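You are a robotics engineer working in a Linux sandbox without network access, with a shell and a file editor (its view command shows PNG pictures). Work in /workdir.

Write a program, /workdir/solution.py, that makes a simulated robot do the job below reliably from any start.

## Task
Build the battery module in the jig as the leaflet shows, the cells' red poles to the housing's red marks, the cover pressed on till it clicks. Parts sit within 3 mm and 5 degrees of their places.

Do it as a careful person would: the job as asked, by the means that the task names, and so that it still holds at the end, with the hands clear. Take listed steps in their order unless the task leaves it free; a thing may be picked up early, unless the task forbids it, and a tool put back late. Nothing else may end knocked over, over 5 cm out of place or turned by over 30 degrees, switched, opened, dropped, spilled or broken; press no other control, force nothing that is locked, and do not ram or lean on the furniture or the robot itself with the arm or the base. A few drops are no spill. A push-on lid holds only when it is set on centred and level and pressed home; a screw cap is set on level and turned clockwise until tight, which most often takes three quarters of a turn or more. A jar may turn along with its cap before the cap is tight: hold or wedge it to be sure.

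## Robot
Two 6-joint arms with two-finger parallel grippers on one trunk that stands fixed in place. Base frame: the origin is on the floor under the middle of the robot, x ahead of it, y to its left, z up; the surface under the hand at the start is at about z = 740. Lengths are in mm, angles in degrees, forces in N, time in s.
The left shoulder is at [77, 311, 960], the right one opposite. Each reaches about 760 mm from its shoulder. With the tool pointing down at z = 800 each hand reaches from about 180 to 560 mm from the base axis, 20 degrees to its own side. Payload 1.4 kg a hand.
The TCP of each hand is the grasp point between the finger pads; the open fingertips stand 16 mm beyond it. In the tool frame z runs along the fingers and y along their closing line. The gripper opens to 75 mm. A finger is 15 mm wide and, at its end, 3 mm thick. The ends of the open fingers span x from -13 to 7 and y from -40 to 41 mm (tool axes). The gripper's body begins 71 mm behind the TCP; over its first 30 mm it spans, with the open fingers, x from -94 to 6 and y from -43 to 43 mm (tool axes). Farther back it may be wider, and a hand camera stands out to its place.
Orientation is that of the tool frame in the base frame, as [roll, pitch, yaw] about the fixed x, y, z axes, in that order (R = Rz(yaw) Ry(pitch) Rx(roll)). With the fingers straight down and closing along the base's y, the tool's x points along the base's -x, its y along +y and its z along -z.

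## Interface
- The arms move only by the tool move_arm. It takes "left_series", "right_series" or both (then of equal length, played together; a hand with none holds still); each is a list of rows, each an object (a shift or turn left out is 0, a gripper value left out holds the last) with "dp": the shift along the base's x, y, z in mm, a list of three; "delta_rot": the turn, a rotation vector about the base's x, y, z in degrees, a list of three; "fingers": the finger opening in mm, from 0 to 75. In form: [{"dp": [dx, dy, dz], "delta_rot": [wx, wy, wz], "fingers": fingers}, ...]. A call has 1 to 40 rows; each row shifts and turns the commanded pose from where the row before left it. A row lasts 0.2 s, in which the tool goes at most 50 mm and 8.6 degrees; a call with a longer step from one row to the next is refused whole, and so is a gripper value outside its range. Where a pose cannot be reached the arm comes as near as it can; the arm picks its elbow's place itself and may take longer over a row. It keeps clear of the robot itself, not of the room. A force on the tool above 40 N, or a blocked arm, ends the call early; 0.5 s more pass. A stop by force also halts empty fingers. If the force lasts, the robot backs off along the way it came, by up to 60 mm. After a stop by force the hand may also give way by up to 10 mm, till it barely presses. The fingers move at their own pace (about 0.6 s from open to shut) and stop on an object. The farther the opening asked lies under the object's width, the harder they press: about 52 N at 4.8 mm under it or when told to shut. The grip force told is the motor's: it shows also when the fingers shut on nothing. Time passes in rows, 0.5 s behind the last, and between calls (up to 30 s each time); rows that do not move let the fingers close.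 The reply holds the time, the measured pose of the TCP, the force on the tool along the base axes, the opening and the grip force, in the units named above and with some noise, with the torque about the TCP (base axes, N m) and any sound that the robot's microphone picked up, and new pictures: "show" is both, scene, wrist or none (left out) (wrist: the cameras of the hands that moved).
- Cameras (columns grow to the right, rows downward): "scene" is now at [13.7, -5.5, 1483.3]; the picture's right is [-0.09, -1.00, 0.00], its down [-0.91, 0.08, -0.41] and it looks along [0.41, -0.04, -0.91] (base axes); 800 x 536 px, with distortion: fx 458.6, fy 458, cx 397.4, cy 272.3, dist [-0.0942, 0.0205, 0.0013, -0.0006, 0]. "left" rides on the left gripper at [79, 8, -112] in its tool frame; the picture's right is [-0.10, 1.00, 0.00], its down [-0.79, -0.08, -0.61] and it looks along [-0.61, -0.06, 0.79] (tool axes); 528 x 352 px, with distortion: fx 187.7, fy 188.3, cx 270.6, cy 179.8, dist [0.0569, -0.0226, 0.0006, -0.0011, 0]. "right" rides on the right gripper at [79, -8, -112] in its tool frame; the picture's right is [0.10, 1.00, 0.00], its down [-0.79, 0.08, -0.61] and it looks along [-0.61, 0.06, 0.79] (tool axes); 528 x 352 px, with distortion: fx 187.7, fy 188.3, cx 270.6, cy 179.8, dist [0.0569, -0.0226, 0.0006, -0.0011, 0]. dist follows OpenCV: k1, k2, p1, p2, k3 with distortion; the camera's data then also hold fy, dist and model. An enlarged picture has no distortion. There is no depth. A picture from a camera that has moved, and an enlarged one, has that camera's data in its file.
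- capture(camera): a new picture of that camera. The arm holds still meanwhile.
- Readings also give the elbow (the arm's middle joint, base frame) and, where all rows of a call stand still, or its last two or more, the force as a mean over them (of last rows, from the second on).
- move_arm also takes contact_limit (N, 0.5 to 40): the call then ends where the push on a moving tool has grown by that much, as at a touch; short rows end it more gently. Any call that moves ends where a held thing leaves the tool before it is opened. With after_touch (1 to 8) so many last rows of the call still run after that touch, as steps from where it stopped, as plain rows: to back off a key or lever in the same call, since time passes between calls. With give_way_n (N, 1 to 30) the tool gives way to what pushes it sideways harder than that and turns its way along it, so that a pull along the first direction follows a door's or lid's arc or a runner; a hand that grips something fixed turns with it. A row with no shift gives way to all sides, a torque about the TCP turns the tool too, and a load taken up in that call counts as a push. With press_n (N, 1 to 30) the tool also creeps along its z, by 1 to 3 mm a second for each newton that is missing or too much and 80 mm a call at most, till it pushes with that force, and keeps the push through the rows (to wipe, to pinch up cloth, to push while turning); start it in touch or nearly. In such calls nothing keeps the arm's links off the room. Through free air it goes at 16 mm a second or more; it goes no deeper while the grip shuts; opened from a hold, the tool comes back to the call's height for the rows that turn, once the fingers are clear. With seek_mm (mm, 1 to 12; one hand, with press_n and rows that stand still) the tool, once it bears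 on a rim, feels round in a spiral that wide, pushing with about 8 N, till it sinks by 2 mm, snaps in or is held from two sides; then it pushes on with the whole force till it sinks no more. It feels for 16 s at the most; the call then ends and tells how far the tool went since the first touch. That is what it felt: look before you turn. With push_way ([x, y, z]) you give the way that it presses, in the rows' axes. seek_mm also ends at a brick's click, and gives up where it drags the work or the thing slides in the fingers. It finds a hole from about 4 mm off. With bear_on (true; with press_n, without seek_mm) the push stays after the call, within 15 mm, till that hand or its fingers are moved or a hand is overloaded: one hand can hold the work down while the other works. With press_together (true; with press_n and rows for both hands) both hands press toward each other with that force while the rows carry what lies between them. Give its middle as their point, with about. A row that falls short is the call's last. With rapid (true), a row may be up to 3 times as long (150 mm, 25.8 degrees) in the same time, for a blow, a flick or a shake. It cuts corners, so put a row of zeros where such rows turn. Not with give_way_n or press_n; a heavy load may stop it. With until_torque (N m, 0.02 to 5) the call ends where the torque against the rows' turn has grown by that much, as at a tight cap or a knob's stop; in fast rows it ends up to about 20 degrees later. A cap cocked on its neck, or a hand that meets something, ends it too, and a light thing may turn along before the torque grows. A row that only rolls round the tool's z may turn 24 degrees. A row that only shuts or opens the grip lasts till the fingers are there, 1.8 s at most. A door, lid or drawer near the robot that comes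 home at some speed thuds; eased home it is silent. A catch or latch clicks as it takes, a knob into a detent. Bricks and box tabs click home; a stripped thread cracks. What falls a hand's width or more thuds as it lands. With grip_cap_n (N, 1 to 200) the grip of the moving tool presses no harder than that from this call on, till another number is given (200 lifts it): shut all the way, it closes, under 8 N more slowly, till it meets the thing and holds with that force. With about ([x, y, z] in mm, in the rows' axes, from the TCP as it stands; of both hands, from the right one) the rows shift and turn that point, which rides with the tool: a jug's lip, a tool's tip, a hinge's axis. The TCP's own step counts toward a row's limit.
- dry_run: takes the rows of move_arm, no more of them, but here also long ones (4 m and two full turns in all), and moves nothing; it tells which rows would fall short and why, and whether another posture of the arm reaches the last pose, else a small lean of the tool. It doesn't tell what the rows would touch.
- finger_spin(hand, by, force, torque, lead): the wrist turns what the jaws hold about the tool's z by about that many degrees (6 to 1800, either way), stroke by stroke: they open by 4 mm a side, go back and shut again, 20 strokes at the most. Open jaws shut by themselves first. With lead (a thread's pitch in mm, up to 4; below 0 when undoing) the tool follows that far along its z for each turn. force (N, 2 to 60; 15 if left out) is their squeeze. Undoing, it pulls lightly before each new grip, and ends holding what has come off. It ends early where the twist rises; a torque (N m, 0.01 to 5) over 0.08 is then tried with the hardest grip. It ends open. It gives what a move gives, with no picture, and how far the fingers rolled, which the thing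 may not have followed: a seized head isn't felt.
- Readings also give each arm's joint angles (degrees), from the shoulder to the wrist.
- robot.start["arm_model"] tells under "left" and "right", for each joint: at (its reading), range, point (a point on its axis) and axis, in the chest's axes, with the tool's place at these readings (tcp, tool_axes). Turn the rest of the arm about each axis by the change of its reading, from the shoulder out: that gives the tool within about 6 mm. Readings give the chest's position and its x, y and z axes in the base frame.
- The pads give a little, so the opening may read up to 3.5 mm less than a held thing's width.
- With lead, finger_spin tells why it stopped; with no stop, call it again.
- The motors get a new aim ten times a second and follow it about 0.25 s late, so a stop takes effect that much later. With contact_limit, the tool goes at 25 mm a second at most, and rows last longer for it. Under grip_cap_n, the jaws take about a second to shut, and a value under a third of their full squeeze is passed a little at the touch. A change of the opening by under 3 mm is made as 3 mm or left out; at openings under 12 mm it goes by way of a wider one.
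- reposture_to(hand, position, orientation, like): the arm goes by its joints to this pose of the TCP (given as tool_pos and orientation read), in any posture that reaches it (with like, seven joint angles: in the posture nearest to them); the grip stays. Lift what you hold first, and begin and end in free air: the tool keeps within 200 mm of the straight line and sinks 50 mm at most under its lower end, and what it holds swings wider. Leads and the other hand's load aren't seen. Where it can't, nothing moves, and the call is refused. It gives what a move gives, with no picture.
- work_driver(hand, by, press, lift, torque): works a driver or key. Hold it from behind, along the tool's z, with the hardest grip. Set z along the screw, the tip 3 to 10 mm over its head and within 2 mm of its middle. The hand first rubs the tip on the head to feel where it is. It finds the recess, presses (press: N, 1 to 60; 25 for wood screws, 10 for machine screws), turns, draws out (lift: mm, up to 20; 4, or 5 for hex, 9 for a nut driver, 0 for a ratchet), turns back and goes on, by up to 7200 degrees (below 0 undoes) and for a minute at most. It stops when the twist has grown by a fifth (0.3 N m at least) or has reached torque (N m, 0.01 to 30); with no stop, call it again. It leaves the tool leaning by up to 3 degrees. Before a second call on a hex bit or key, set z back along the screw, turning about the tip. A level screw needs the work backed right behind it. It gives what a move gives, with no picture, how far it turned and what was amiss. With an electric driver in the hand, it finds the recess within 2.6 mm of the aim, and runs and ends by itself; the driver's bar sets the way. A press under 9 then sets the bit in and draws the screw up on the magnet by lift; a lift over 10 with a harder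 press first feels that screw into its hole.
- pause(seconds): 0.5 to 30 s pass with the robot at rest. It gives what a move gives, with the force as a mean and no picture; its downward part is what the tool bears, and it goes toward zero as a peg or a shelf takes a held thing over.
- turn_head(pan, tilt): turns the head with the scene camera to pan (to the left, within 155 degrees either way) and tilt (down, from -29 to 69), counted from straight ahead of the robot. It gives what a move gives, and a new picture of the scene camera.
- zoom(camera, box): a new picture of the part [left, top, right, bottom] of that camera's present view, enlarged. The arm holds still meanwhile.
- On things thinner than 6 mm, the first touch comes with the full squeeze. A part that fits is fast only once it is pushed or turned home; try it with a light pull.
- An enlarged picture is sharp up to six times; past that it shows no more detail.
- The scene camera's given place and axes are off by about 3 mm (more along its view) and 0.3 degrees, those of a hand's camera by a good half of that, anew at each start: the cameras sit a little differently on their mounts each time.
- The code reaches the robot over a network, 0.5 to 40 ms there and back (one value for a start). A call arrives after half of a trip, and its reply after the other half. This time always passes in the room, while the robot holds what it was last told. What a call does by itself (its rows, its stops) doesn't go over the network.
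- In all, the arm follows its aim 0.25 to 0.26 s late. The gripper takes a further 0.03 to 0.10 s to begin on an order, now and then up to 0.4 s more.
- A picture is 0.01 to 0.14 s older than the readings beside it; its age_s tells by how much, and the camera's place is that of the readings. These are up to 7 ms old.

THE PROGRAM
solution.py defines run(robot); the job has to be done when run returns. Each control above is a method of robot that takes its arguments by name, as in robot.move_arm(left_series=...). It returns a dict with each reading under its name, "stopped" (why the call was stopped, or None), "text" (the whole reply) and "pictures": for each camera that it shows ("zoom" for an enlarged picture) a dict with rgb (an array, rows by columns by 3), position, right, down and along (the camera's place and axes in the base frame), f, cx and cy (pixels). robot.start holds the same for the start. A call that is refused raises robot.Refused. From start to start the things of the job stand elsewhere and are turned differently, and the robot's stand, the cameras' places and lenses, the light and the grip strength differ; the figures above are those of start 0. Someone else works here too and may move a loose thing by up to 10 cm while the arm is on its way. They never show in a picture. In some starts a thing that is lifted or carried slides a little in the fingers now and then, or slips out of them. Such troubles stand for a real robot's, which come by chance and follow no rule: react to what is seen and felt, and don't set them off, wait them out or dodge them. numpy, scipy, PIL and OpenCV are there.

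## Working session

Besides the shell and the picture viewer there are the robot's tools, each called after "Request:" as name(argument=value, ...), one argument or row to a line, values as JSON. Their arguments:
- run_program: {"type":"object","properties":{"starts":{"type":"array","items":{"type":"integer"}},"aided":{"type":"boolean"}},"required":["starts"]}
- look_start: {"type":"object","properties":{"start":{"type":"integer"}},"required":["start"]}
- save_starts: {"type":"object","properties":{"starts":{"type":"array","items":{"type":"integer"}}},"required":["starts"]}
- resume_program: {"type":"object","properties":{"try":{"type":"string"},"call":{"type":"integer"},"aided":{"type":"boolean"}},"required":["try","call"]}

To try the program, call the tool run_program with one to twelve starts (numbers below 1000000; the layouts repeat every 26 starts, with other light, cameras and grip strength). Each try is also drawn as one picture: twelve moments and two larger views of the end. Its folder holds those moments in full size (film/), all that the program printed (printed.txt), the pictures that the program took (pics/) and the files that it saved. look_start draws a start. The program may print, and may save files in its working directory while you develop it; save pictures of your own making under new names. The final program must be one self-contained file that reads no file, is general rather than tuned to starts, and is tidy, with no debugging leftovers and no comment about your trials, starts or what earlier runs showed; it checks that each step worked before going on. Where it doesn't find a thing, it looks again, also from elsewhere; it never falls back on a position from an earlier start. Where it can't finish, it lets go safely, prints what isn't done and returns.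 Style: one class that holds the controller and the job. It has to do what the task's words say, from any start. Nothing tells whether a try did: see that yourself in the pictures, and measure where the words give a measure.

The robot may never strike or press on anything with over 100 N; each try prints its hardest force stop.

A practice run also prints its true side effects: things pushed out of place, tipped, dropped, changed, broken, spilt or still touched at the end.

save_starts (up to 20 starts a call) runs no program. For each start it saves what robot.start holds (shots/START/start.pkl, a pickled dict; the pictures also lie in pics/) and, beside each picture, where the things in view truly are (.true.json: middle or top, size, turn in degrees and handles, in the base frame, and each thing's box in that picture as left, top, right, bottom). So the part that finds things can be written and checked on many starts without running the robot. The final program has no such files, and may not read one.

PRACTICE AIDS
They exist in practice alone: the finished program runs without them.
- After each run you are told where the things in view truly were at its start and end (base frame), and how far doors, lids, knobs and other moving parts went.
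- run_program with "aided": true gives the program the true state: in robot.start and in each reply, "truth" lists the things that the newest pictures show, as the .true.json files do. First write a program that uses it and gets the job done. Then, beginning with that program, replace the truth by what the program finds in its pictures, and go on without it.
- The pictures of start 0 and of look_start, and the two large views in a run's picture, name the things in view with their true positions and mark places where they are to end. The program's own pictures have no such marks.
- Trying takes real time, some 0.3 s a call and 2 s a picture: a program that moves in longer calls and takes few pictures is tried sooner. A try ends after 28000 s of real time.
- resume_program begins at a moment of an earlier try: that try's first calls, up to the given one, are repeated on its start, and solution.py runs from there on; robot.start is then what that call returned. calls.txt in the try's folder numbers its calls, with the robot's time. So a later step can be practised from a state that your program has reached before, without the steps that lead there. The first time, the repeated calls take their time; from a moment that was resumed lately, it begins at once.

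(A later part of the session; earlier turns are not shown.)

```bash
cd /workdir && cat src/f_job.py
```

```text
# ------------------------------------------------------------------------------------ the job

class Setback(Exception):
    """A step didn't go as planned; it may be tried again."""


class ModuleBuilder:
    PARK = tool_pose((240, -470, 920), -10, 10)
    LOOKOUT = tool_pose((500, -230, 910), 25, 10)
    HEAD_TILT = 52
    CLEAR_Z = BENCH_Z + 135
    ATTEMPTS = 6
    TRIES = ((0, 0, 5), (0, 0, 6), (0.8, 0.6, 7), (-0.8, -0.6, 8), (0.8, -0.6, 9), (-0.8, 0.6, 10), (0, 0, 18))
    SPOTS = ((-150, 0), (-150, 45), (-150, -45), (-190, 20), (-190, -40), (-150, -95), (-200, 80), (-200, -100))

    def __init__(self, robot):
        self.robot = robot
        self.reply = robot.start
        self.lenses = dict(robot.start["pictures"])
        self.things = []
        self.fixtures = {}
        self.placed = {}
        self.housing = None
        self.clicked = False
        self.arms = {side: self.new_arm(side) for side in SIDES}
        self.take_readings(robot.start)
        for arm in self.arms.values():
            arm.aim = arm.read
            arm.camera.pose = inverse(arm.read) @ camera_pose(self.lenses[arm.side])

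    @staticmethod
    def new_arm(side):
        tool = body_of("tool")
        hand = [body_of(name, MODELS[name], parent=tool) for name in ("finger +", "finger -", "palm")]
        return Record(side=side, tool=tool, hand=hand, links=[body_of("link", MODELS["link"]) for _ in range(2)],
                      camera=body_of(side, parent=tool), held=None, sightings=[], parked=False)

    # ---- moving

    def take_readings(self, reply):
        self.reply = reply
        self.clicked |= bool(re.search(r"heard:.*(snap|click)", reply.get("text", "")))
        for side, arm in self.arms.items():
            turn = Rotation.from_euler("xyz", reply[side + "_orientation"], degrees=True)
            arm.read = pose_of(reply[side + "_tool_pos"], turn.as_rotvec(degrees=True))
            arm.opening, arm.force = reply[side + "_width"], np.array(reply[side + "_ft_force"])
            arm.tool.pose = true_pose(arm, arm.read)
            arm.hand[0].pose, arm.hand[1].pose = at(y=arm.opening / 2), at(y=-arm.opening / 2)
            for link, pose in zip(arm.links, links_at(side, joints_of(side, arm.read))):
                link.pose = pose

    def send(self, arm, aims, fingers=None):
        """Takes the arm's command through these poses, one to a row."""
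        arm.parked = False
        for first in range(0, len(aims), 40):
            poses = [arm.aim] + aims[first:first + 40]
            steps = [difference(goal, pose) for pose, goal in zip(poses, poses[1:])]
            rows = [{"dp": step[:3].tolist(), "delta_rot": step[3:].tolist()} for step in steps]
            if fingers is not None:
                rows[0]["fingers"] = float(np.clip(fingers, 0, 75))
            self.take_readings(self.robot.move_arm(**{arm.side + "_series": rows}))
            stop = self.reply["stopped"] or ""
            arm.aim = arm.read if stop or "out of reach" in self.reply["text"] else poses[-1]
            if arm.held and (arm.opening < max(1, arm.grip.width - 5) or "left the tool" in stop):
                raise Setback(f"the {self.unload(arm).name} slipped out of the fingers")
            if stop:
                raise Setback(f"the {arm.side} arm {stop}")

    @staticmethod
    def unload(arm):
        part, arm.held = arm.held, None
        attach(part, None)
        return part

    def follow(self, arm, aims, pace, fingers=None):
        """Takes the arm's command through these poses, by at most pace mm to a row."""
        rows = [arm.aim]
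        for aim in aims:
            for pose in line(rows[-1], aim, pace):
                rows += unhurried(arm, rows[-1], pose)
        self.send(arm, rows[1:], fingers)

    def glide(self, arm, pose, pace=8.0, fingers=None):
        """Moves the tool in a straight line."""
        self.follow(arm, [aim_for(arm, p) for p in line(arm.tool.pose, pose, 25)], pace, fingers)

    def set_fingers(self, arm, opening):
        self.send(arm, [arm.aim] * 2, opening)

    @staticmethod
    def strain(arm):
        """How much farther than in free air the tool is from its command: a measure of how hard it is pushed."""
        return difference(arm.read, arm.aim)

    def check_free(self, arm):
        """Makes sure that the tool, which ought to be in free air, doesn't bear on anything."""
        strain = self.strain(arm)[:3]
        if np.linalg.norm(strain) > 8 and unit(strain) @ arm.force > 10:
            self.follow(arm, [arm.read], 8)
            raise Setback(f"the {arm.side} hand met something")

    def note_lag(self, arm, share=1.0):
        """Takes what the tool lags behind its command, in free air, as the zero of the strain."""
        arm.aim = moved(arm.aim, share * self.strain(arm))

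    def nudge(self, arm, step, pivot=None):
        """Shifts the command, and turns it about a point."""
        lever = at(*(np.zeros(3) if pivot is None else pivot - arm.tool.pose[:3, 3]) + arm.aim[:3, 3])
        self.follow(arm, [leaned(arm, lever @ pose_of(step[:3], step[3:]) @ inverse(lever) @ arm.aim)], 3)

    def travel(self, arm, goal, fingers=None):
        """Goes up, across above everything on the bench, keeping away from the leaflet at its back, and down."""
        start = arm.tool.pose
        load = apply(arm.held.pose, arm.held.model.points) if arm.held else np.zeros((0, 3))
        bulk = np.vstack([finger_points(75), PALM_POINTS, load])
        first, last = (within_reach(arm, raised(p, max(0, self.CLEAR_Z - apply(p, bulk)[:, 2].min())), 8)
                       for p in (start, goal))
        back = self.housing.pose[0, 3] + 50 if self.housing else np.inf
        corners = np.array([first[:3, 3], first[:3, 3], last[:3, 3], last[:3, 3]])
        if abs(first[1, 3] - last[1, 3]) > 110:
            corners[1:3, 0] = np.minimum(corners[1:3, 0], back)
        gone = np.r_[0, np.cumsum(np.linalg.norm(np.diff(corners, axis=0), axis=1) + 1e-3)]
        postures = joints_of(arm.side, first), joints_of(arm.side, last)
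        count = int(max(gone[-1] / 25, np.abs(postures[1] - postures[0]).max() / 6)) + 2
        across = [tool_at(arm.side, joints) for joints in np.linspace(*postures, count)]
        for pose, far in zip(across, np.linspace(0, gone[-1], count)):
            pose[:3, 3] = [np.interp(far, gone, column) for column in corners.T]
        poses = line(start, first, 20) + across[1:] + line(last, goal, 20)
        self.follow(arm, [aim_for(arm, pose) for pose in poses], 35, fingers)
        self.check_free(arm)
        self.note_lag(arm)

    def park(self, *arms):
        for arm in arms:
            if not arm.parked:
                self.travel(arm, mirrored(arm.side, self.PARK), 75)
                arm.parked = True

    # ---- looking

    def limbs(self):
        return [body for arm in self.arms.values() for body in arm.hand + arm.links]

    def scene(self):
        return self.things + self.limbs()

    def standing(self):
        return [body for body in self.things if all(body is not arm.held for arm in self.arms.values())]

    def loose_parts(self):
        return [body for body in self.standing() if body.name not in self.fixtures and not rides_on(body, self.housing)]

    def near(self, point, distance):
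        return [body for body in self.standing() if np.linalg.norm(corners_of(body) - point, axis=1).min() < distance]

    def head(self):
        return body_of("scene", pose=camera_pose(self.lenses["scene"]))

    def zoom(self, camera, point, radius):
        """An enlarged picture that reaches radius mm to either side of a point."""
        lens = self.lenses[camera.name]
        size = np.array(lens["rgb"].shape[1::-1])
        seen = apply(inverse(world(camera)), point)
        depth = max(seen[2], 40)
        flat = np.clip(seen[:2] / depth, -1.3, 1.3)
        bulge = 1 + lens["dist"][0] * (flat @ flat) + lens["dist"][1] * (flat @ flat) ** 2
        half = size * min(0.5, radius / depth * lens["f"] / size[0])
        middle = np.clip(flat * bulge * lens["f"] + (lens["cx"], lens["cy"]), half, size - half)
        reply = self.robot.zoom(camera=camera.name, box=np.r_[middle - half, middle + half].tolist())
        return view_of(reply["pictures"]["zoom"], camera, depth)

    def look(self, arm, point, doubt, target=None, from_head=False):
        """Finds where the tool truly is, which may be doubt mm off, by the things round a point.
        The target, or the part in the hand, is found anew as well. Gives the things that it went by."""
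        views = [self.zoom(arm.camera, point, 85 + 4 * doubt)]
        unknowns = [loose(arm.tool, doubt / 2, doubt / 4)]
        bodies = self.locate(arm, views[0], self.near(point, 130 + 4 * doubt), unknowns[0], doubt)
        if not bodies and doubt < 16:
            return self.look(arm, point, doubt + 9, target, from_head)
        if from_head:
            views.append(self.zoom(self.head(), point, 125))
            unknowns.append(loose(views[1].camera, 2, 0.2))
        part = arm.held or target
        others = [body for body in bodies if body is not part]
        unknowns += [self.play_of(body) for body in others if body.name not in self.fixtures]
        if part:
            unknown, options = self.slides(arm, doubt) if arm.held else self.shifts(part, doubt)
            refit(views, others + [part], self.scene(), unknowns + [unknown], [part], options, 2 + 0.4 * doubt)
        elif others:
            refine(views, others, self.scene(), unknowns)
        if bodies:
            note_sighting(arm)
        return bodies

    def locate(self, arm, view, bodies, unknown, doubt):
        """Finds the tool by the bodies in its camera's view. Gives them, or none if they aren't recognised."""
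        if not bodies:
            return []
        expected = arm.tool.pose
        options = [at(*shift * (8 + doubt)) @ expected for shift in np.r_[[(0, 0, 0)], np.eye(3), -np.eye(3)]]
        refit([view], bodies, self.scene(), [unknown], bodies, options, 3 + 1.4 * doubt)
        if support(bodies) > 0.4:
            return bodies
        arm.tool.pose = unknown.mean = expected
        return []

    @staticmethod
    def slides(arm, doubt):
        """The held part as an unknown, and the poses to which it may have slid in the fingers."""
        pose, give = centred(arm.held.pose, arm.grip), doubt / 6
        down = -arm.tool.pose[2, :3] * (1, 0, 1)
        options = [at(*far * down) @ pose for far in range(-4, 25, 4)]
        return loose(arm.held, (give, 0.5, give), (0.8, give, 0.8), pose), options

    def shifts(self, part, doubt):
        """A standing part as an unknown, and the poses that it may have instead: higher, or nearer to the head."""
        sight = world(self.head())[:3, 3] - middle_of(part)
        shifts = [UP * z for z in range(0, 26, 5)] + [sight / sight[2] * z for z in (-15, -7, 7, 15)]
        return resting(part, 0.3 * doubt, 0.4 * doubt, 0.15 * doubt), [at(*shift) @ part.pose for shift in shifts]

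    def play_of(self, body):
        """How far a thing that stands by may turn out to be from where it was last seen."""
        if body is self.housing:
            return loose(body, (0.15, 0.15, 0.01), (0.01, 0.01, 0.1))
        if body.parent is self.housing:
            mean = moved(body.pose, 0.15 * difference(body.place, body.pose))
            return loose(body, (0.2, 0.2, 0.02), (0.3 if body.name == "cell" else 0.05, 0.05, 0.2), mean)
        if body.parent:
            return loose(body, (0.7, 0.1, 0.02), (0.7, 0.02, 0.05))
        return loose(body, (0.5, 0.5, 0.05), (0.05, 0.05, 0.7))

    # ---- finding the things

    def get_ready(self):
        """Clears the head's view, and finds how each hand's camera sits on its mount from the fingers that it sees."""
        self.park(*self.arms.values())
        self.take_readings(self.robot.turn_head(pan=0, tilt=self.HEAD_TILT))
        self.lenses["scene"] = self.reply["pictures"]["scene"]
        for arm in self.arms.values():
            view = self.zoom(arm.camera, arm.tool.pose[:3, 3], 95)
            refine([view], arm.hand[:2], arm.hand[:2], [loose(arm.camera, 1.5, 0.1)])

    def take_stock(self):
        """Makes sure of where the loose parts are, and searches for all that is missing."""
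        self.park(*self.arms.values())
        for body in self.loose_parts():
            if self.confirm(self.head(), body) < 0.5:
                self.things.remove(body)
        for views in self.outlooks():
            for name in filter(self.missing, KINDS):
                self.search(name, views)
            if not any(map(self.missing, KINDS)):
                break

    def missing(self, name):
        return sum(body.name == name for body in self.things) < KINDS[name].count

    def outlooks(self):
        """Sets of pictures of the bench: from the head, and then from each hand."""
        for x in (520, 280):
            yield [self.zoom(self.head(), (x, y, BENCH_Z), 360) for y in (230, -230)]
        for arm in self.arms.values():
            pose = mirrored(arm.side, self.LOOKOUT)
            self.travel(arm, pose)
            points = [np.array([x, y * pose[1, 3], BENCH_Z]) for x, y in ((580, 0.2), (620, 1.2))]
            self.look(arm, points[0], 20)
            yield [self.zoom(arm.camera, point, 200) for point in points]
            self.park(arm)

    def search(self, name, views):
        """Takes a close look at each patch of the right colour, till all things of a kind are found."""
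        kind, fits = KINDS[name], []
        for view in views:
            for pixel in seeds(view, self.things, self.limbs(), kind.colour, kind.patch):
                known = [body for body in self.things if body.name == name]
                if self.missing(name) and np.isinf(render(view, known, np.array([pixel]))[0][0]):
                    fits.append(self.examine(name, view.camera, point_at(view, pixel, BENCH_Z + 20)))
                    self.admit(fits[-1], 0.55 if upright(fits[-1].pose) else 0.75)
        for body in sorted(fits, key=lambda fit: -fit.score):
            self.admit(body, 0.4 if kind.grips else 0.3)

    def examine(self, name, camera, spot):
        """The best fit of a thing at a spot: standing or, if that matches poorly, fallen over."""
        kind = KINDS[name]
        view = self.zoom(camera, spot, 100 + 0.5 * np.ptp(MODELS[name].points, axis=0).max())
        around_it = self.scene(), [*self.fixtures.values(), *self.placed.values()]
        fits = [fit_near(view, name, spot, [at(yaw=wrap(yaw, kind.period)) for yaw in range(0, kind.period, 15)],
                         *around_it)]
        if kind.rests and fits[0].score < 0.65:
            rests = kind.rests + [pose_of(turn=(180, 0, 0))]
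            fits.append(fit_near(view, name, spot, [at(yaw=yaw) @ rest for yaw in range(0, 360, 15) for rest in rests],
                                 *around_it))
        body = max(fits, key=lambda fit: fit.score)
        if body.score > 0.2:
< truncated lines 295-404 >
...step, grips)
                if better > max(0, merit + 3):
                    return part, ferry_grip, spot
            if grip and (merit > 0 or part is parts[-1]):
                part.pose = part.pose @ at(yaw=grip.turn)
                grip.pose = at(yaw=-grip.turn) @ grip.pose
                return part, grip, None
        raise Setback(f"no {step.name} is in sight and within reach")

    def place_of(self, step):
        """Where a part belongs, going by where the parts that it fits onto truly are."""
        nominal = self.housing.pose @ step.place
        shifts = [difference(world(self.placed[s.label]) @ inverse(s.place) @ step.place, nominal)
                  for s in STEPS if s.label in step.on]
        return moved(nominal, np.mean(shifts, axis=0) * (1, 1, 0, 0, 0, 1)) if shifts else nominal

    # ---- handling

    def pick(self, part, grip):
        """Takes a part, steering the open fingers round it by sight; gives the arm that holds it."""
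        arm = self.arms[grip.side]
        self.park(*(other for other in self.arms.values() if other is not arm))
        tips = apply(world(part) @ grip.pose, (0, 0, FINGER_TIP))
        above = corners_of(part)[:, 2].max() - tips[2] + 8
        hover = within_reach(arm, raised(world(part) @ grip.pose, above + 25), 10)
        self.travel(arm, hover, grip.width + KINDS[part.name].spare)
        target = None if part.parent else part
        seen = self.look(arm, middle_of(part), 14, target, from_head=True)
        for body in seen:
            if body in self.loose_parts() and absent([body], 0.4 if body is target else 0.1):
                raise Setback(f"a {body.name} is no longer where it was seen")
        slack = 2.2
        for _ in range(14):
            if not seen or absent([part.parent or part], 0.3):
                raise Setback(f"the {part.name} is no longer where it was seen")
            error = difference(within_reach(arm, world(part) @ grip.pose, 10), arm.tool.pose)
            print("   approach", error, self.strain(arm)[:3])
            height, aside, high = -error[2], np.linalg.norm(error[:2]), -error[2] > min(12, above - 3)
            if height < (4 if self.strain(arm)[2] > 3 else 1.5) and aside < slack:
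                break
            self.check_free(arm)
            if high:
                self.note_lag(arm)
                keep = above if height > above + 10 or (height > above - 5 and aside > 3) else 5
                self.nudge(arm, np.r_[0.75 * error[:2], keep - height, error[3:]])
            elif aside < slack:
                self.nudge(arm, np.r_[0.3 * error[:2], 0.5 - height, 0, 0, 0])
            else:
                self.nudge(arm, np.r_[0.6 * error[:2], 0.6 * (3 - height), 0, 0, 0])
            slack += 0.4 * (not high)
            seen = self.look(arm, middle_of(part), 4, target)
        else:
            raise Setback(f"the fingers don't get round the {part.name}")
        in_hand = inverse(arm.tool.pose) @ world(part)
        self.set_fingers(arm, 0)
        if not max(1, grip.width - 4.5) < arm.opening < grip.width + 2.5:
            raise Setback(f"the fingers didn't close on the {part.name}")
        arm.held, arm.grip, part.parent, part.pose = part, grip, arm.tool, centred(in_hand, grip)
        self.glide(arm, raised(arm.tool.pose, 25), 5)
        self.look(arm, middle_of(part), 8)
        return arm

    def draw_back(self, arm, opening):
        """Eases off, opens the fingers this wide and lifts them clear."""
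        self.follow(arm, [raised(arm.read, 1.5)], 5)
        if arm.held:
            self.unload(arm)
        self.set_fingers(arm, opening)
        self.follow(arm, [raised(arm.aim, 20)], 4)
        self.glide(arm, raised(arm.tool.pose, 20), fingers=60 if opening < 60 else 75)

    def put_down(self, arm, spot):
        """Sets the held part on the bench, or into a slot of the rack."""
        part = arm.held
        rack = self.fixtures["full rack"] if apply(spot, part.model.points)[:, 2].min() > BENCH_Z + 4 else None
        gate, slack, leeway = (14, 1.2, 2) if rack else (0, 5, 6)
        self.deliver(arm, step_of(None, part.name, inverse(self.housing.pose) @ spot, [], gate,
                                  release=KINDS[part.name].spare, slack=slack, leeway=leeway))
        part.pose = moved(part.pose, difference(spot, part.pose) * (0, 0, 1, 1, 1, 0))
        attach(part, rack)

    def deliver(self, arm, step):
        """Carries the held part to a step's place, lowers it in and lets go."""
        part = arm.held
        self.bring(arm, step)
        for k, (x, y, push) in enumerate(self.TRIES):
            if self.lower(arm, step, at(x, y), push):
                break
            if k and world(part)[2, 3] - self.place_of(step)[2, 3] < max(0.25 * step.gate, step.drop + 3):
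                break
            self.follow(arm, [raised(arm.read, 12), raised(arm.read, 9)], 3)
            self.note_lag(arm)
            self.watch(arm, step)
        else:
            raise Setback(f"the {part.name} doesn't go into its place")
        self.draw_back(arm, arm.grip.width + step.release)

    def bring(self, arm, step):
        """Takes the held part through a step's way points, each of them only once it is lined up at the last."""
        part, place = arm.held, self.place_of(step)
        for k, (x, y, z) in enumerate(step.entry):
            goal = moved(place, np.r_[self.housing.pose[:3, :3] @ (x, y, z + step.gate), 0, 0, 0])
            (self.glide if k else self.travel)(arm, goal @ inverse(part.pose))
            for again in range(5):
                self.check_free(arm)
                self.watch(arm, step, 5 if k or again else 12, place)
                error = difference(goal, world(part))
                print("   bring", error, self.strain(arm)[:3])
                if k + 1 == len(step.entry) or (abs(error[1]) < 2 and error[2] < 4 and abs(error[5]) < 3):
                    break
                self.nudge(arm, 0.75 * error, world(part)[:3, 3])
            self.note_lag(arm)

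    def watch(self, arm, step, doubt=3, place=None):
        """Looks at the held part and at what lies under it. A close fit isn't tried blind."""
        under = (world(arm.held) if place is None else place)[:3, 3]
        if not self.look(arm, (under + middle_of(arm.held)) / 2, doubt, from_head=True) and step.gate:
            raise Setback(f"the place for the {arm.held.name} isn't seen from the hand")

    def lower(self, arm, step, offset, push):
        """Steers the held part down into its place, a look to each small step; tells whether it got there.
        The command goes at most push mm beyond what the part meets."""
        part, blocked, sinking = arm.held, 0, True
        length = np.abs(part.model.points[:, :2]).max()
        for _ in range(45):
            error = difference(offset @ self.place_of(step), world(part))
            height, over = -error[2], -error[2] - step.gate
            if over > 2 and (sinking or self.strain(arm)[2] < 1):
                self.note_lag(arm, 0.6)
            strain, before = self.strain(arm), arm.read[2, 3]
            print("   lower", error, "over %.1f strain" % over, strain, self.reply[arm.side + "_ft_force"])
            if height < (step.drop or step.leeway + 0.25 * push) and (step.drop or strain[2] > 2):
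                return True
            if blocked > 4:
                return False
            if over < 5 and np.linalg.norm(error[:2]) > 15:
                raise Setback(f"the {part.name} has strayed from its place")
            off = np.abs(error[:2]).max() + 0.7 * length * np.radians(abs(error[5]))
            if over > 2:
                sink = max(1.5, 0.35 * over)
            else:
                sink = np.clip(height - step.drop, 2.5, 2.5 if over > -3 else 7) / max(1, off / step.slack) ** 2
            shift = (1.2 if blocked else 0.75) * error[:2]
            if over < 2 or blocked:
                shift = np.clip(shift, strain[:2] - 6, strain[:2] + 6)
            if over > 8 and not blocked:
                turn = 0.7 * error[3:]
            else:
                turn = np.clip(0.6 * error[3:], -0.5, 0.5) * (np.abs(error[3:]) > (0.8, 0.8, 0.3))
            sink = min(max(sink, 1, 0.15 * push * blocked), push - strain[2])
            self.nudge(arm, np.r_[shift, -sink, turn], world(part)[:3, 3])
            if blocked == 3:
                self.wiggle(arm)
            sinking = arm.read[2, 3] < before - 1
            blocked = blocked + 1 if self.strain(arm)[2] > 3.5 and not sinking else 0
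            self.watch(arm, step)
        return False

    def wiggle(self, arm):
        """Takes the command round in a spiral, out and back, so that a part that stands on a rim slips in."""
        turns = np.linspace(0, 1, 37)[1:]
        circle = 5 * np.sin(np.pi * turns) * np.exp(6j * np.pi * turns)
        self.send(arm, [at(z.real, z.imag) @ arm.aim for z in circle])

    def press(self, part, force):
        """Presses on a part with the closed fingers, up to this force or till the cover clicks; gives the arm."""
        arm = self.arms["right"]
        self.park(self.arms["left"])
        top = apply(world(part), KINDS[part.name].top)
        yaw = np.degrees(np.arctan2(*(top - SHOULDER)[1::-1])) if part.name == "cover" else 0
        touch = tool_pose(top, yaw, 24) @ at(x=-6, z=-FINGER_TIP)
        self.travel(arm, raised(touch, 22), 0)
        for k in range(8):
            if not self.look(arm, top, 5 if k else 12, from_head=True):
                raise Setback("the housing isn't seen from the hand")
            error = difference(touch, arm.tool.pose)
            if error[2] > -7 and np.linalg.norm(error[:2]) < 1.5:
                break
            self.nudge(arm, np.r_[0.75 * error[:2], 0.6 * (error[2] + 3), 0, 0, 0])
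        self.note_lag(arm)
        for _ in range(20):
            if arm.force[2] > force or (self.clicked and part.name == "cover"):
                break
            drift = difference(touch, arm.tool.pose)[:2]
            self.follow(arm, [at(*np.clip(0.5 * drift, -1, 1), -2.5) @ arm.aim], 1.5)
            print("   press", self.strain(arm), arm.tool.pose[:3, 3] - touch[:3, 3], arm.force)
        self.draw_back(arm, 0)
        return arm

    # ---- the steps

    def fetch(self, step):
        """Picks up a part for a step, after shifting it within reach or standing it up if need be."""
        for _ in range(5):
            part, grip, spot = self.choose(step)
            fallen = not upright(world(part))
            arm = self.pick(part, grip)
            if spot is None:
                return arm
            self.put_down(arm, spot)
            if fallen:
                self.things.remove(part)
                self.take_stock()
        raise Setback(f"the {step.name} can't be brought within reach")

    def seat_error(self, part, step):
        """How far a part is off its place: sideways, upwards, and in its turn."""
        error = difference(world(part), self.place_of(step))
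        turn = wrap(yaw_of(world(part)) - yaw_of(self.place_of(step)), KINDS[part.name].period)
        return np.linalg.norm(error[:2]), error[2], abs(turn) * (KINDS[part.name].period >= 180)

    def seated(self, part, step):
        aside, height, turn = self.seat_error(part, step)
        return upright(world(part)) and aside < 3 and height < 2.5 and turn < 5 and support([part]) > 0.35

    def insert(self, step):
        """Puts a part into a step's place, and presses it down if it stays high. Gives the part."""
        arm = self.fetch(step)
        part, self.clicked = arm.held, False
        try:
            self.deliver(arm, step)
        except Setback:
            if arm.held or self.seat_error(part, step)[0] > 3:
                raise
            self.draw_back(arm, arm.opening + 6)
        for force in (12, 25, None):
            part.pose = moved(part.pose, difference(self.place_of(step), part.pose) * (0.5, 0.5, 1, 1, 1, 0))
            self.look(arm, middle_of(part), 4, part, from_head=True)
            print("   placed", difference(part.pose, self.place_of(step)), support([part]))
            if self.seated(part, step):
                return part
            aside, height, _ = self.seat_error(part, step)
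            if not force or aside > 3 or height < 2.5:
                raise Setback(f"the {part.name} isn't seen to sit in its place")
            arm = self.press(part, force)

    def free_hands(self, step):
        """Sets down what a hand still holds, and takes the hands away."""
        for arm in self.arms.values():
            if arm.held:
                self.glide(arm, raised(arm.tool.pose, 45), 4)
                grip = Record(**dict(vars(arm.grip), pose=inverse(arm.held.pose)))
                spot = self.plan_ferry(arm.held, step, [(np.inf, grip)])[2]
                self.put_down(arm, self.bench_spots(arm.held, [world(arm.held)])[0] if spot is None else spot)
            elif not arm.parked:
                self.draw_back(arm, arm.opening + 6)
            self.park(arm)

    def do_step(self, step):
        """Does a step, starting it afresh after each setback; tells whether it is done."""
        for attempt in range(self.ATTEMPTS):
            try:
                if attempt:
                    self.free_hands(step)
                if attempt or not self.housing:
                    self.take_stock()
                if not self.housing:
                    raise Setback("the jig isn't in sight")
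                if step.label not in self.placed:
                    there = [body for body in self.loose_parts() if body.name == step.name and self.seated(body, step)]
                    self.accept(there[0] if there else self.insert(step), step)
                if step.name == "cover" and not self.clicked:
                    self.press(self.placed["cover"], 32)
                    if not self.clicked:
                        raise Setback("the cover hasn't clicked")
                return True
            except (Setback, self.robot.Refused) as setback:
                print(f"{step.label}: {setback}")
        return False

    def accept(self, part, step):
        attach(part, self.housing)
        self.placed[step.label], part.place = part, step.place
        part.pose = moved(part.pose, difference(part.place, part.pose) * (0, 0, 1, 1, 1, 0))

    def withdraw(self, step):
        """Ends with both hands empty and clear of the work."""
        for _ in range(3):
            try:
                return self.free_hands(step)
            except (Setback, self.robot.Refused) as setback:
                print(f"withdrawing: {setback}")

    def build(self):
        self.get_ready()
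        for k, step in enumerate(STEPS):
            if not self.do_step(step):
                print("Not done:", ", ".join(later.label for later in STEPS[k:]))
                break
        else:
            print("The module is built and its cover has clicked.")
        self.withdraw(step)


def run(robot):
    ModuleBuilder(robot).build()
```

```bash
cd /workdir && sed -n 290,412p src/f_job.py
```

```text
            rests = kind.rests + [pose_of(turn=(180, 0, 0))]
            fits.append(fit_near(view, name, spot, [at(yaw=yaw) @ rest for yaw in range(0, 360, 15) for rest in rests],
                                 *around_it))
        body = max(fits, key=lambda fit: fit.score)
        if body.score > 0.2:
            self.confirm(camera, body)
        return body

    def confirm(self, camera, body):
        """Takes a close look at a thing that stands on its own; tells how well it matches."""
        view, scene = self.zoom(camera, middle_of(body), 150), [other for other in self.scene() if other is not body]
        unknowns = [loose(body, (2, 0.3, 0.1), (2, 0.1, 0.2)) if body.parent else resting(body, 5, 8)]
        refit([view], [body], scene + [body], unknowns, [body], [body.pose], 6)
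        body.score = support([body]) * resemblance(view, body, scene)
        return support([body])

    def admit(self, body, least):
        """Takes a fit for a thing on the bench if it matches this well and nothing else stands there."""
        taken = clearance(middle_of(body)[None], self.things) < 0 or any(
            np.linalg.norm(middle_of(body) - middle_of(other)) < 10 for other in self.things)
        if taken or body.score < least or not self.missing(body.name):
            return
        self.things.append(body)
        if not KINDS[body.name].grips:
            self.fixtures[body.name] = body
        if body.name == "full jig":
            body.model = MODELS["jig"]
            self.housing = body_of("housing", MODELS["housing"], body.pose)
            self.things.append(self.housing)
        if body.name == "full rack":
            body.model = MODELS["rack"]
            self.things += [body_of("separator", MODELS["separator"], slot, body) for slot in RACK_SLOTS]

    # ---- planning

    def grip_merit(self, part, pose, grip):
        """How much room, in the joints and round the hand, a grip on a part with this pose leaves; below 0, none."""
        arm, tool = self.arms[grip.side], pose @ grip.pose
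        if tool[2, 2] > -0.3 or abs(tool[2, 1]) > 0.6:
            return -np.inf
        if grip.leans:
            tool = within_reach(arm, tool, 10)
        margin = min(reach_margin(arm, tool), 15)
        if margin < 0:
            return margin
        fingers, palm = apply(tool, finger_points(grip.width + KINDS[part.name].spare)), apply(tool, PALM_POINTS)
        fixtures = self.fixtures.values()
        others = [body for body in self.things if body is not part and body not in fixtures]
        under_fingers = min(fingers[:, 2].min() - BENCH_Z, clearance(fingers, fixtures))
        room = min(1.5 * (clearance(np.vstack([fingers, palm]), others) - 2), 4 * (under_fingers + 3),
                   min(palm[:, 2].min() - BENCH_Z, clearance(palm, fixtures, 25)) - 8)
        awkward = 0.02 * abs(joints_of(arm.side, tool)[4]) + 2 * abs(tool[2, 0] + 0.35)
        return min(margin, reach_margin(arm, raised(tool, 25)) + 3, room) * (1 - awkward / 15)

    def step_grip(self, part, pose, step):
        """The merit of the best grip with which the part can go to its step's place, and that grip."""
        if not upright(pose):
            return -np.inf, None
        period = KINDS[part.name].period
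        grips = [Record(**dict(vars(grip), pose=at(yaw=turn) @ grip.pose), turn=turn)
                 for grip in step.grips for turn in range(0, 360, period)]
        return max(((self.grip_merit(part, pose, grip), grip) for grip in grips), key=lambda option: option[0])

    def bench_spots(self, part, turns):
        """Poses with these orientations in which a part rests in front of the jig, where it has the most room."""
        corners = np.vstack([corners_of(body)[:, :2] for body in self.things if body is not part])
        shapes = [apply(turn, part.model.points) for turn in turns]
        room = 30 + max((np.ptp(shape[:, :2], axis=0).max() / 2 for shape in shapes), default=0)
        points = [apply(self.housing.pose, (x, y, 0))[:2] for x, y in self.SPOTS]
        gaps = [min(room, np.linalg.norm(corners - point, axis=1).min()) for point in points]
        points = [point for point, gap in zip(points, gaps) if gap == max(gaps)][:3]
        return [at(*point - (shape.min(0) + shape.max(0))[:2] / 2, BENCH_Z - shape[:, 2].min()) @ turn
                for point in points for turn, shape in zip(turns, shapes)]

    def spots_for(self, part):
        """Poses in which a part can be set down: on the bench, or in a free slot of the rack."""
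        rests, slots = [] if upright(world(part)) else KINDS[part.name].rests, []
        if part.name == "separator":
            others = [body for body in self.things if body is not part]
            slots = [self.fixtures["full rack"].pose @ slot @ at(yaw=yaw) for slot in RACK_SLOTS for yaw in (0, 180)]
            slots = [slot for slot in slots if clearance(apply(slot, [(0, 0, 35)]), others) > 8]
        else:
            rests = [np.eye(4)] + rests
        return slots + self.bench_spots(part, [at(yaw=yaw) @ rest for rest in rests for yaw in range(0, 360, 30)])

    def plan_ferry(self, part, step, grips):
        """Chooses one of these grips, each given with its merit, and a spot to set the part down at, such that
        its step's grip can take it there or after further moves. Gives the plan's merit, the grip and the spot."""
        pose = world(part)
        spots = self.spots_for(part)
        worth = np.array([self.step_grip(part, spot, step)[0] for spot in spots])
        if spots and not upright(pose):
            merits = np.array([[self.grip_merit(part, spot, grip) for grip in KINDS[part.name].grips] for spot in spots])
            for _ in range(2):
                by_grip = np.minimum(merits, worth[:, None]).max(0)
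                worth = np.maximum(worth, 0.4 * np.minimum(merits, by_grip).max(1))
        best = (0, None, None)
        for (merit, grip), (onward, spot) in product(grips, zip(worth, spots)):
            ease = 1 - np.linalg.norm(difference(spot, pose)[3:]) / 1500
            if min(merit, onward) * ease > best[0]:
                option = (min(merit, onward, self.grip_merit(part, spot, grip)) * ease, grip, spot)
                best = max(best, option, key=lambda plan: plan[0])
        return best

    def choose(self, step):
        """A part for a step, a grip on it and, if it has to be shifted or stood up first, the spot for that."""
        front, place = apply(self.housing.pose, (-150, 0, 0)), self.place_of(step)[:3, 3]
        parts = [body for body in self.loose_parts() if body.name == step.name]
        parts.sort(key=lambda body: (np.linalg.norm((middle_of(body) - place)[:2]) > 60, not upright(world(body)),
                                     np.linalg.norm(middle_of(body) - front)))
        for part in parts:
            merit, grip = self.step_grip(part, world(part), step)
            if merit < 9:
                grips = [(self.grip_merit(part, world(part), other), other) for other in KINDS[part.name].grips]
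                better, ferry_grip, spot = self.plan_ferry(part, step, grips)
                if better > max(0, merit + 3):
                    return part, ferry_grip, spot
            if grip and (merit > 0 or part is parts[-1]):
                part.pose = part.pose @ at(yaw=grip.turn)
                grip.pose = at(yaw=-grip.turn) @ grip.pose
                return part, grip, None
        raise Setback(f"no {step.name} is in sight and within reach")
```

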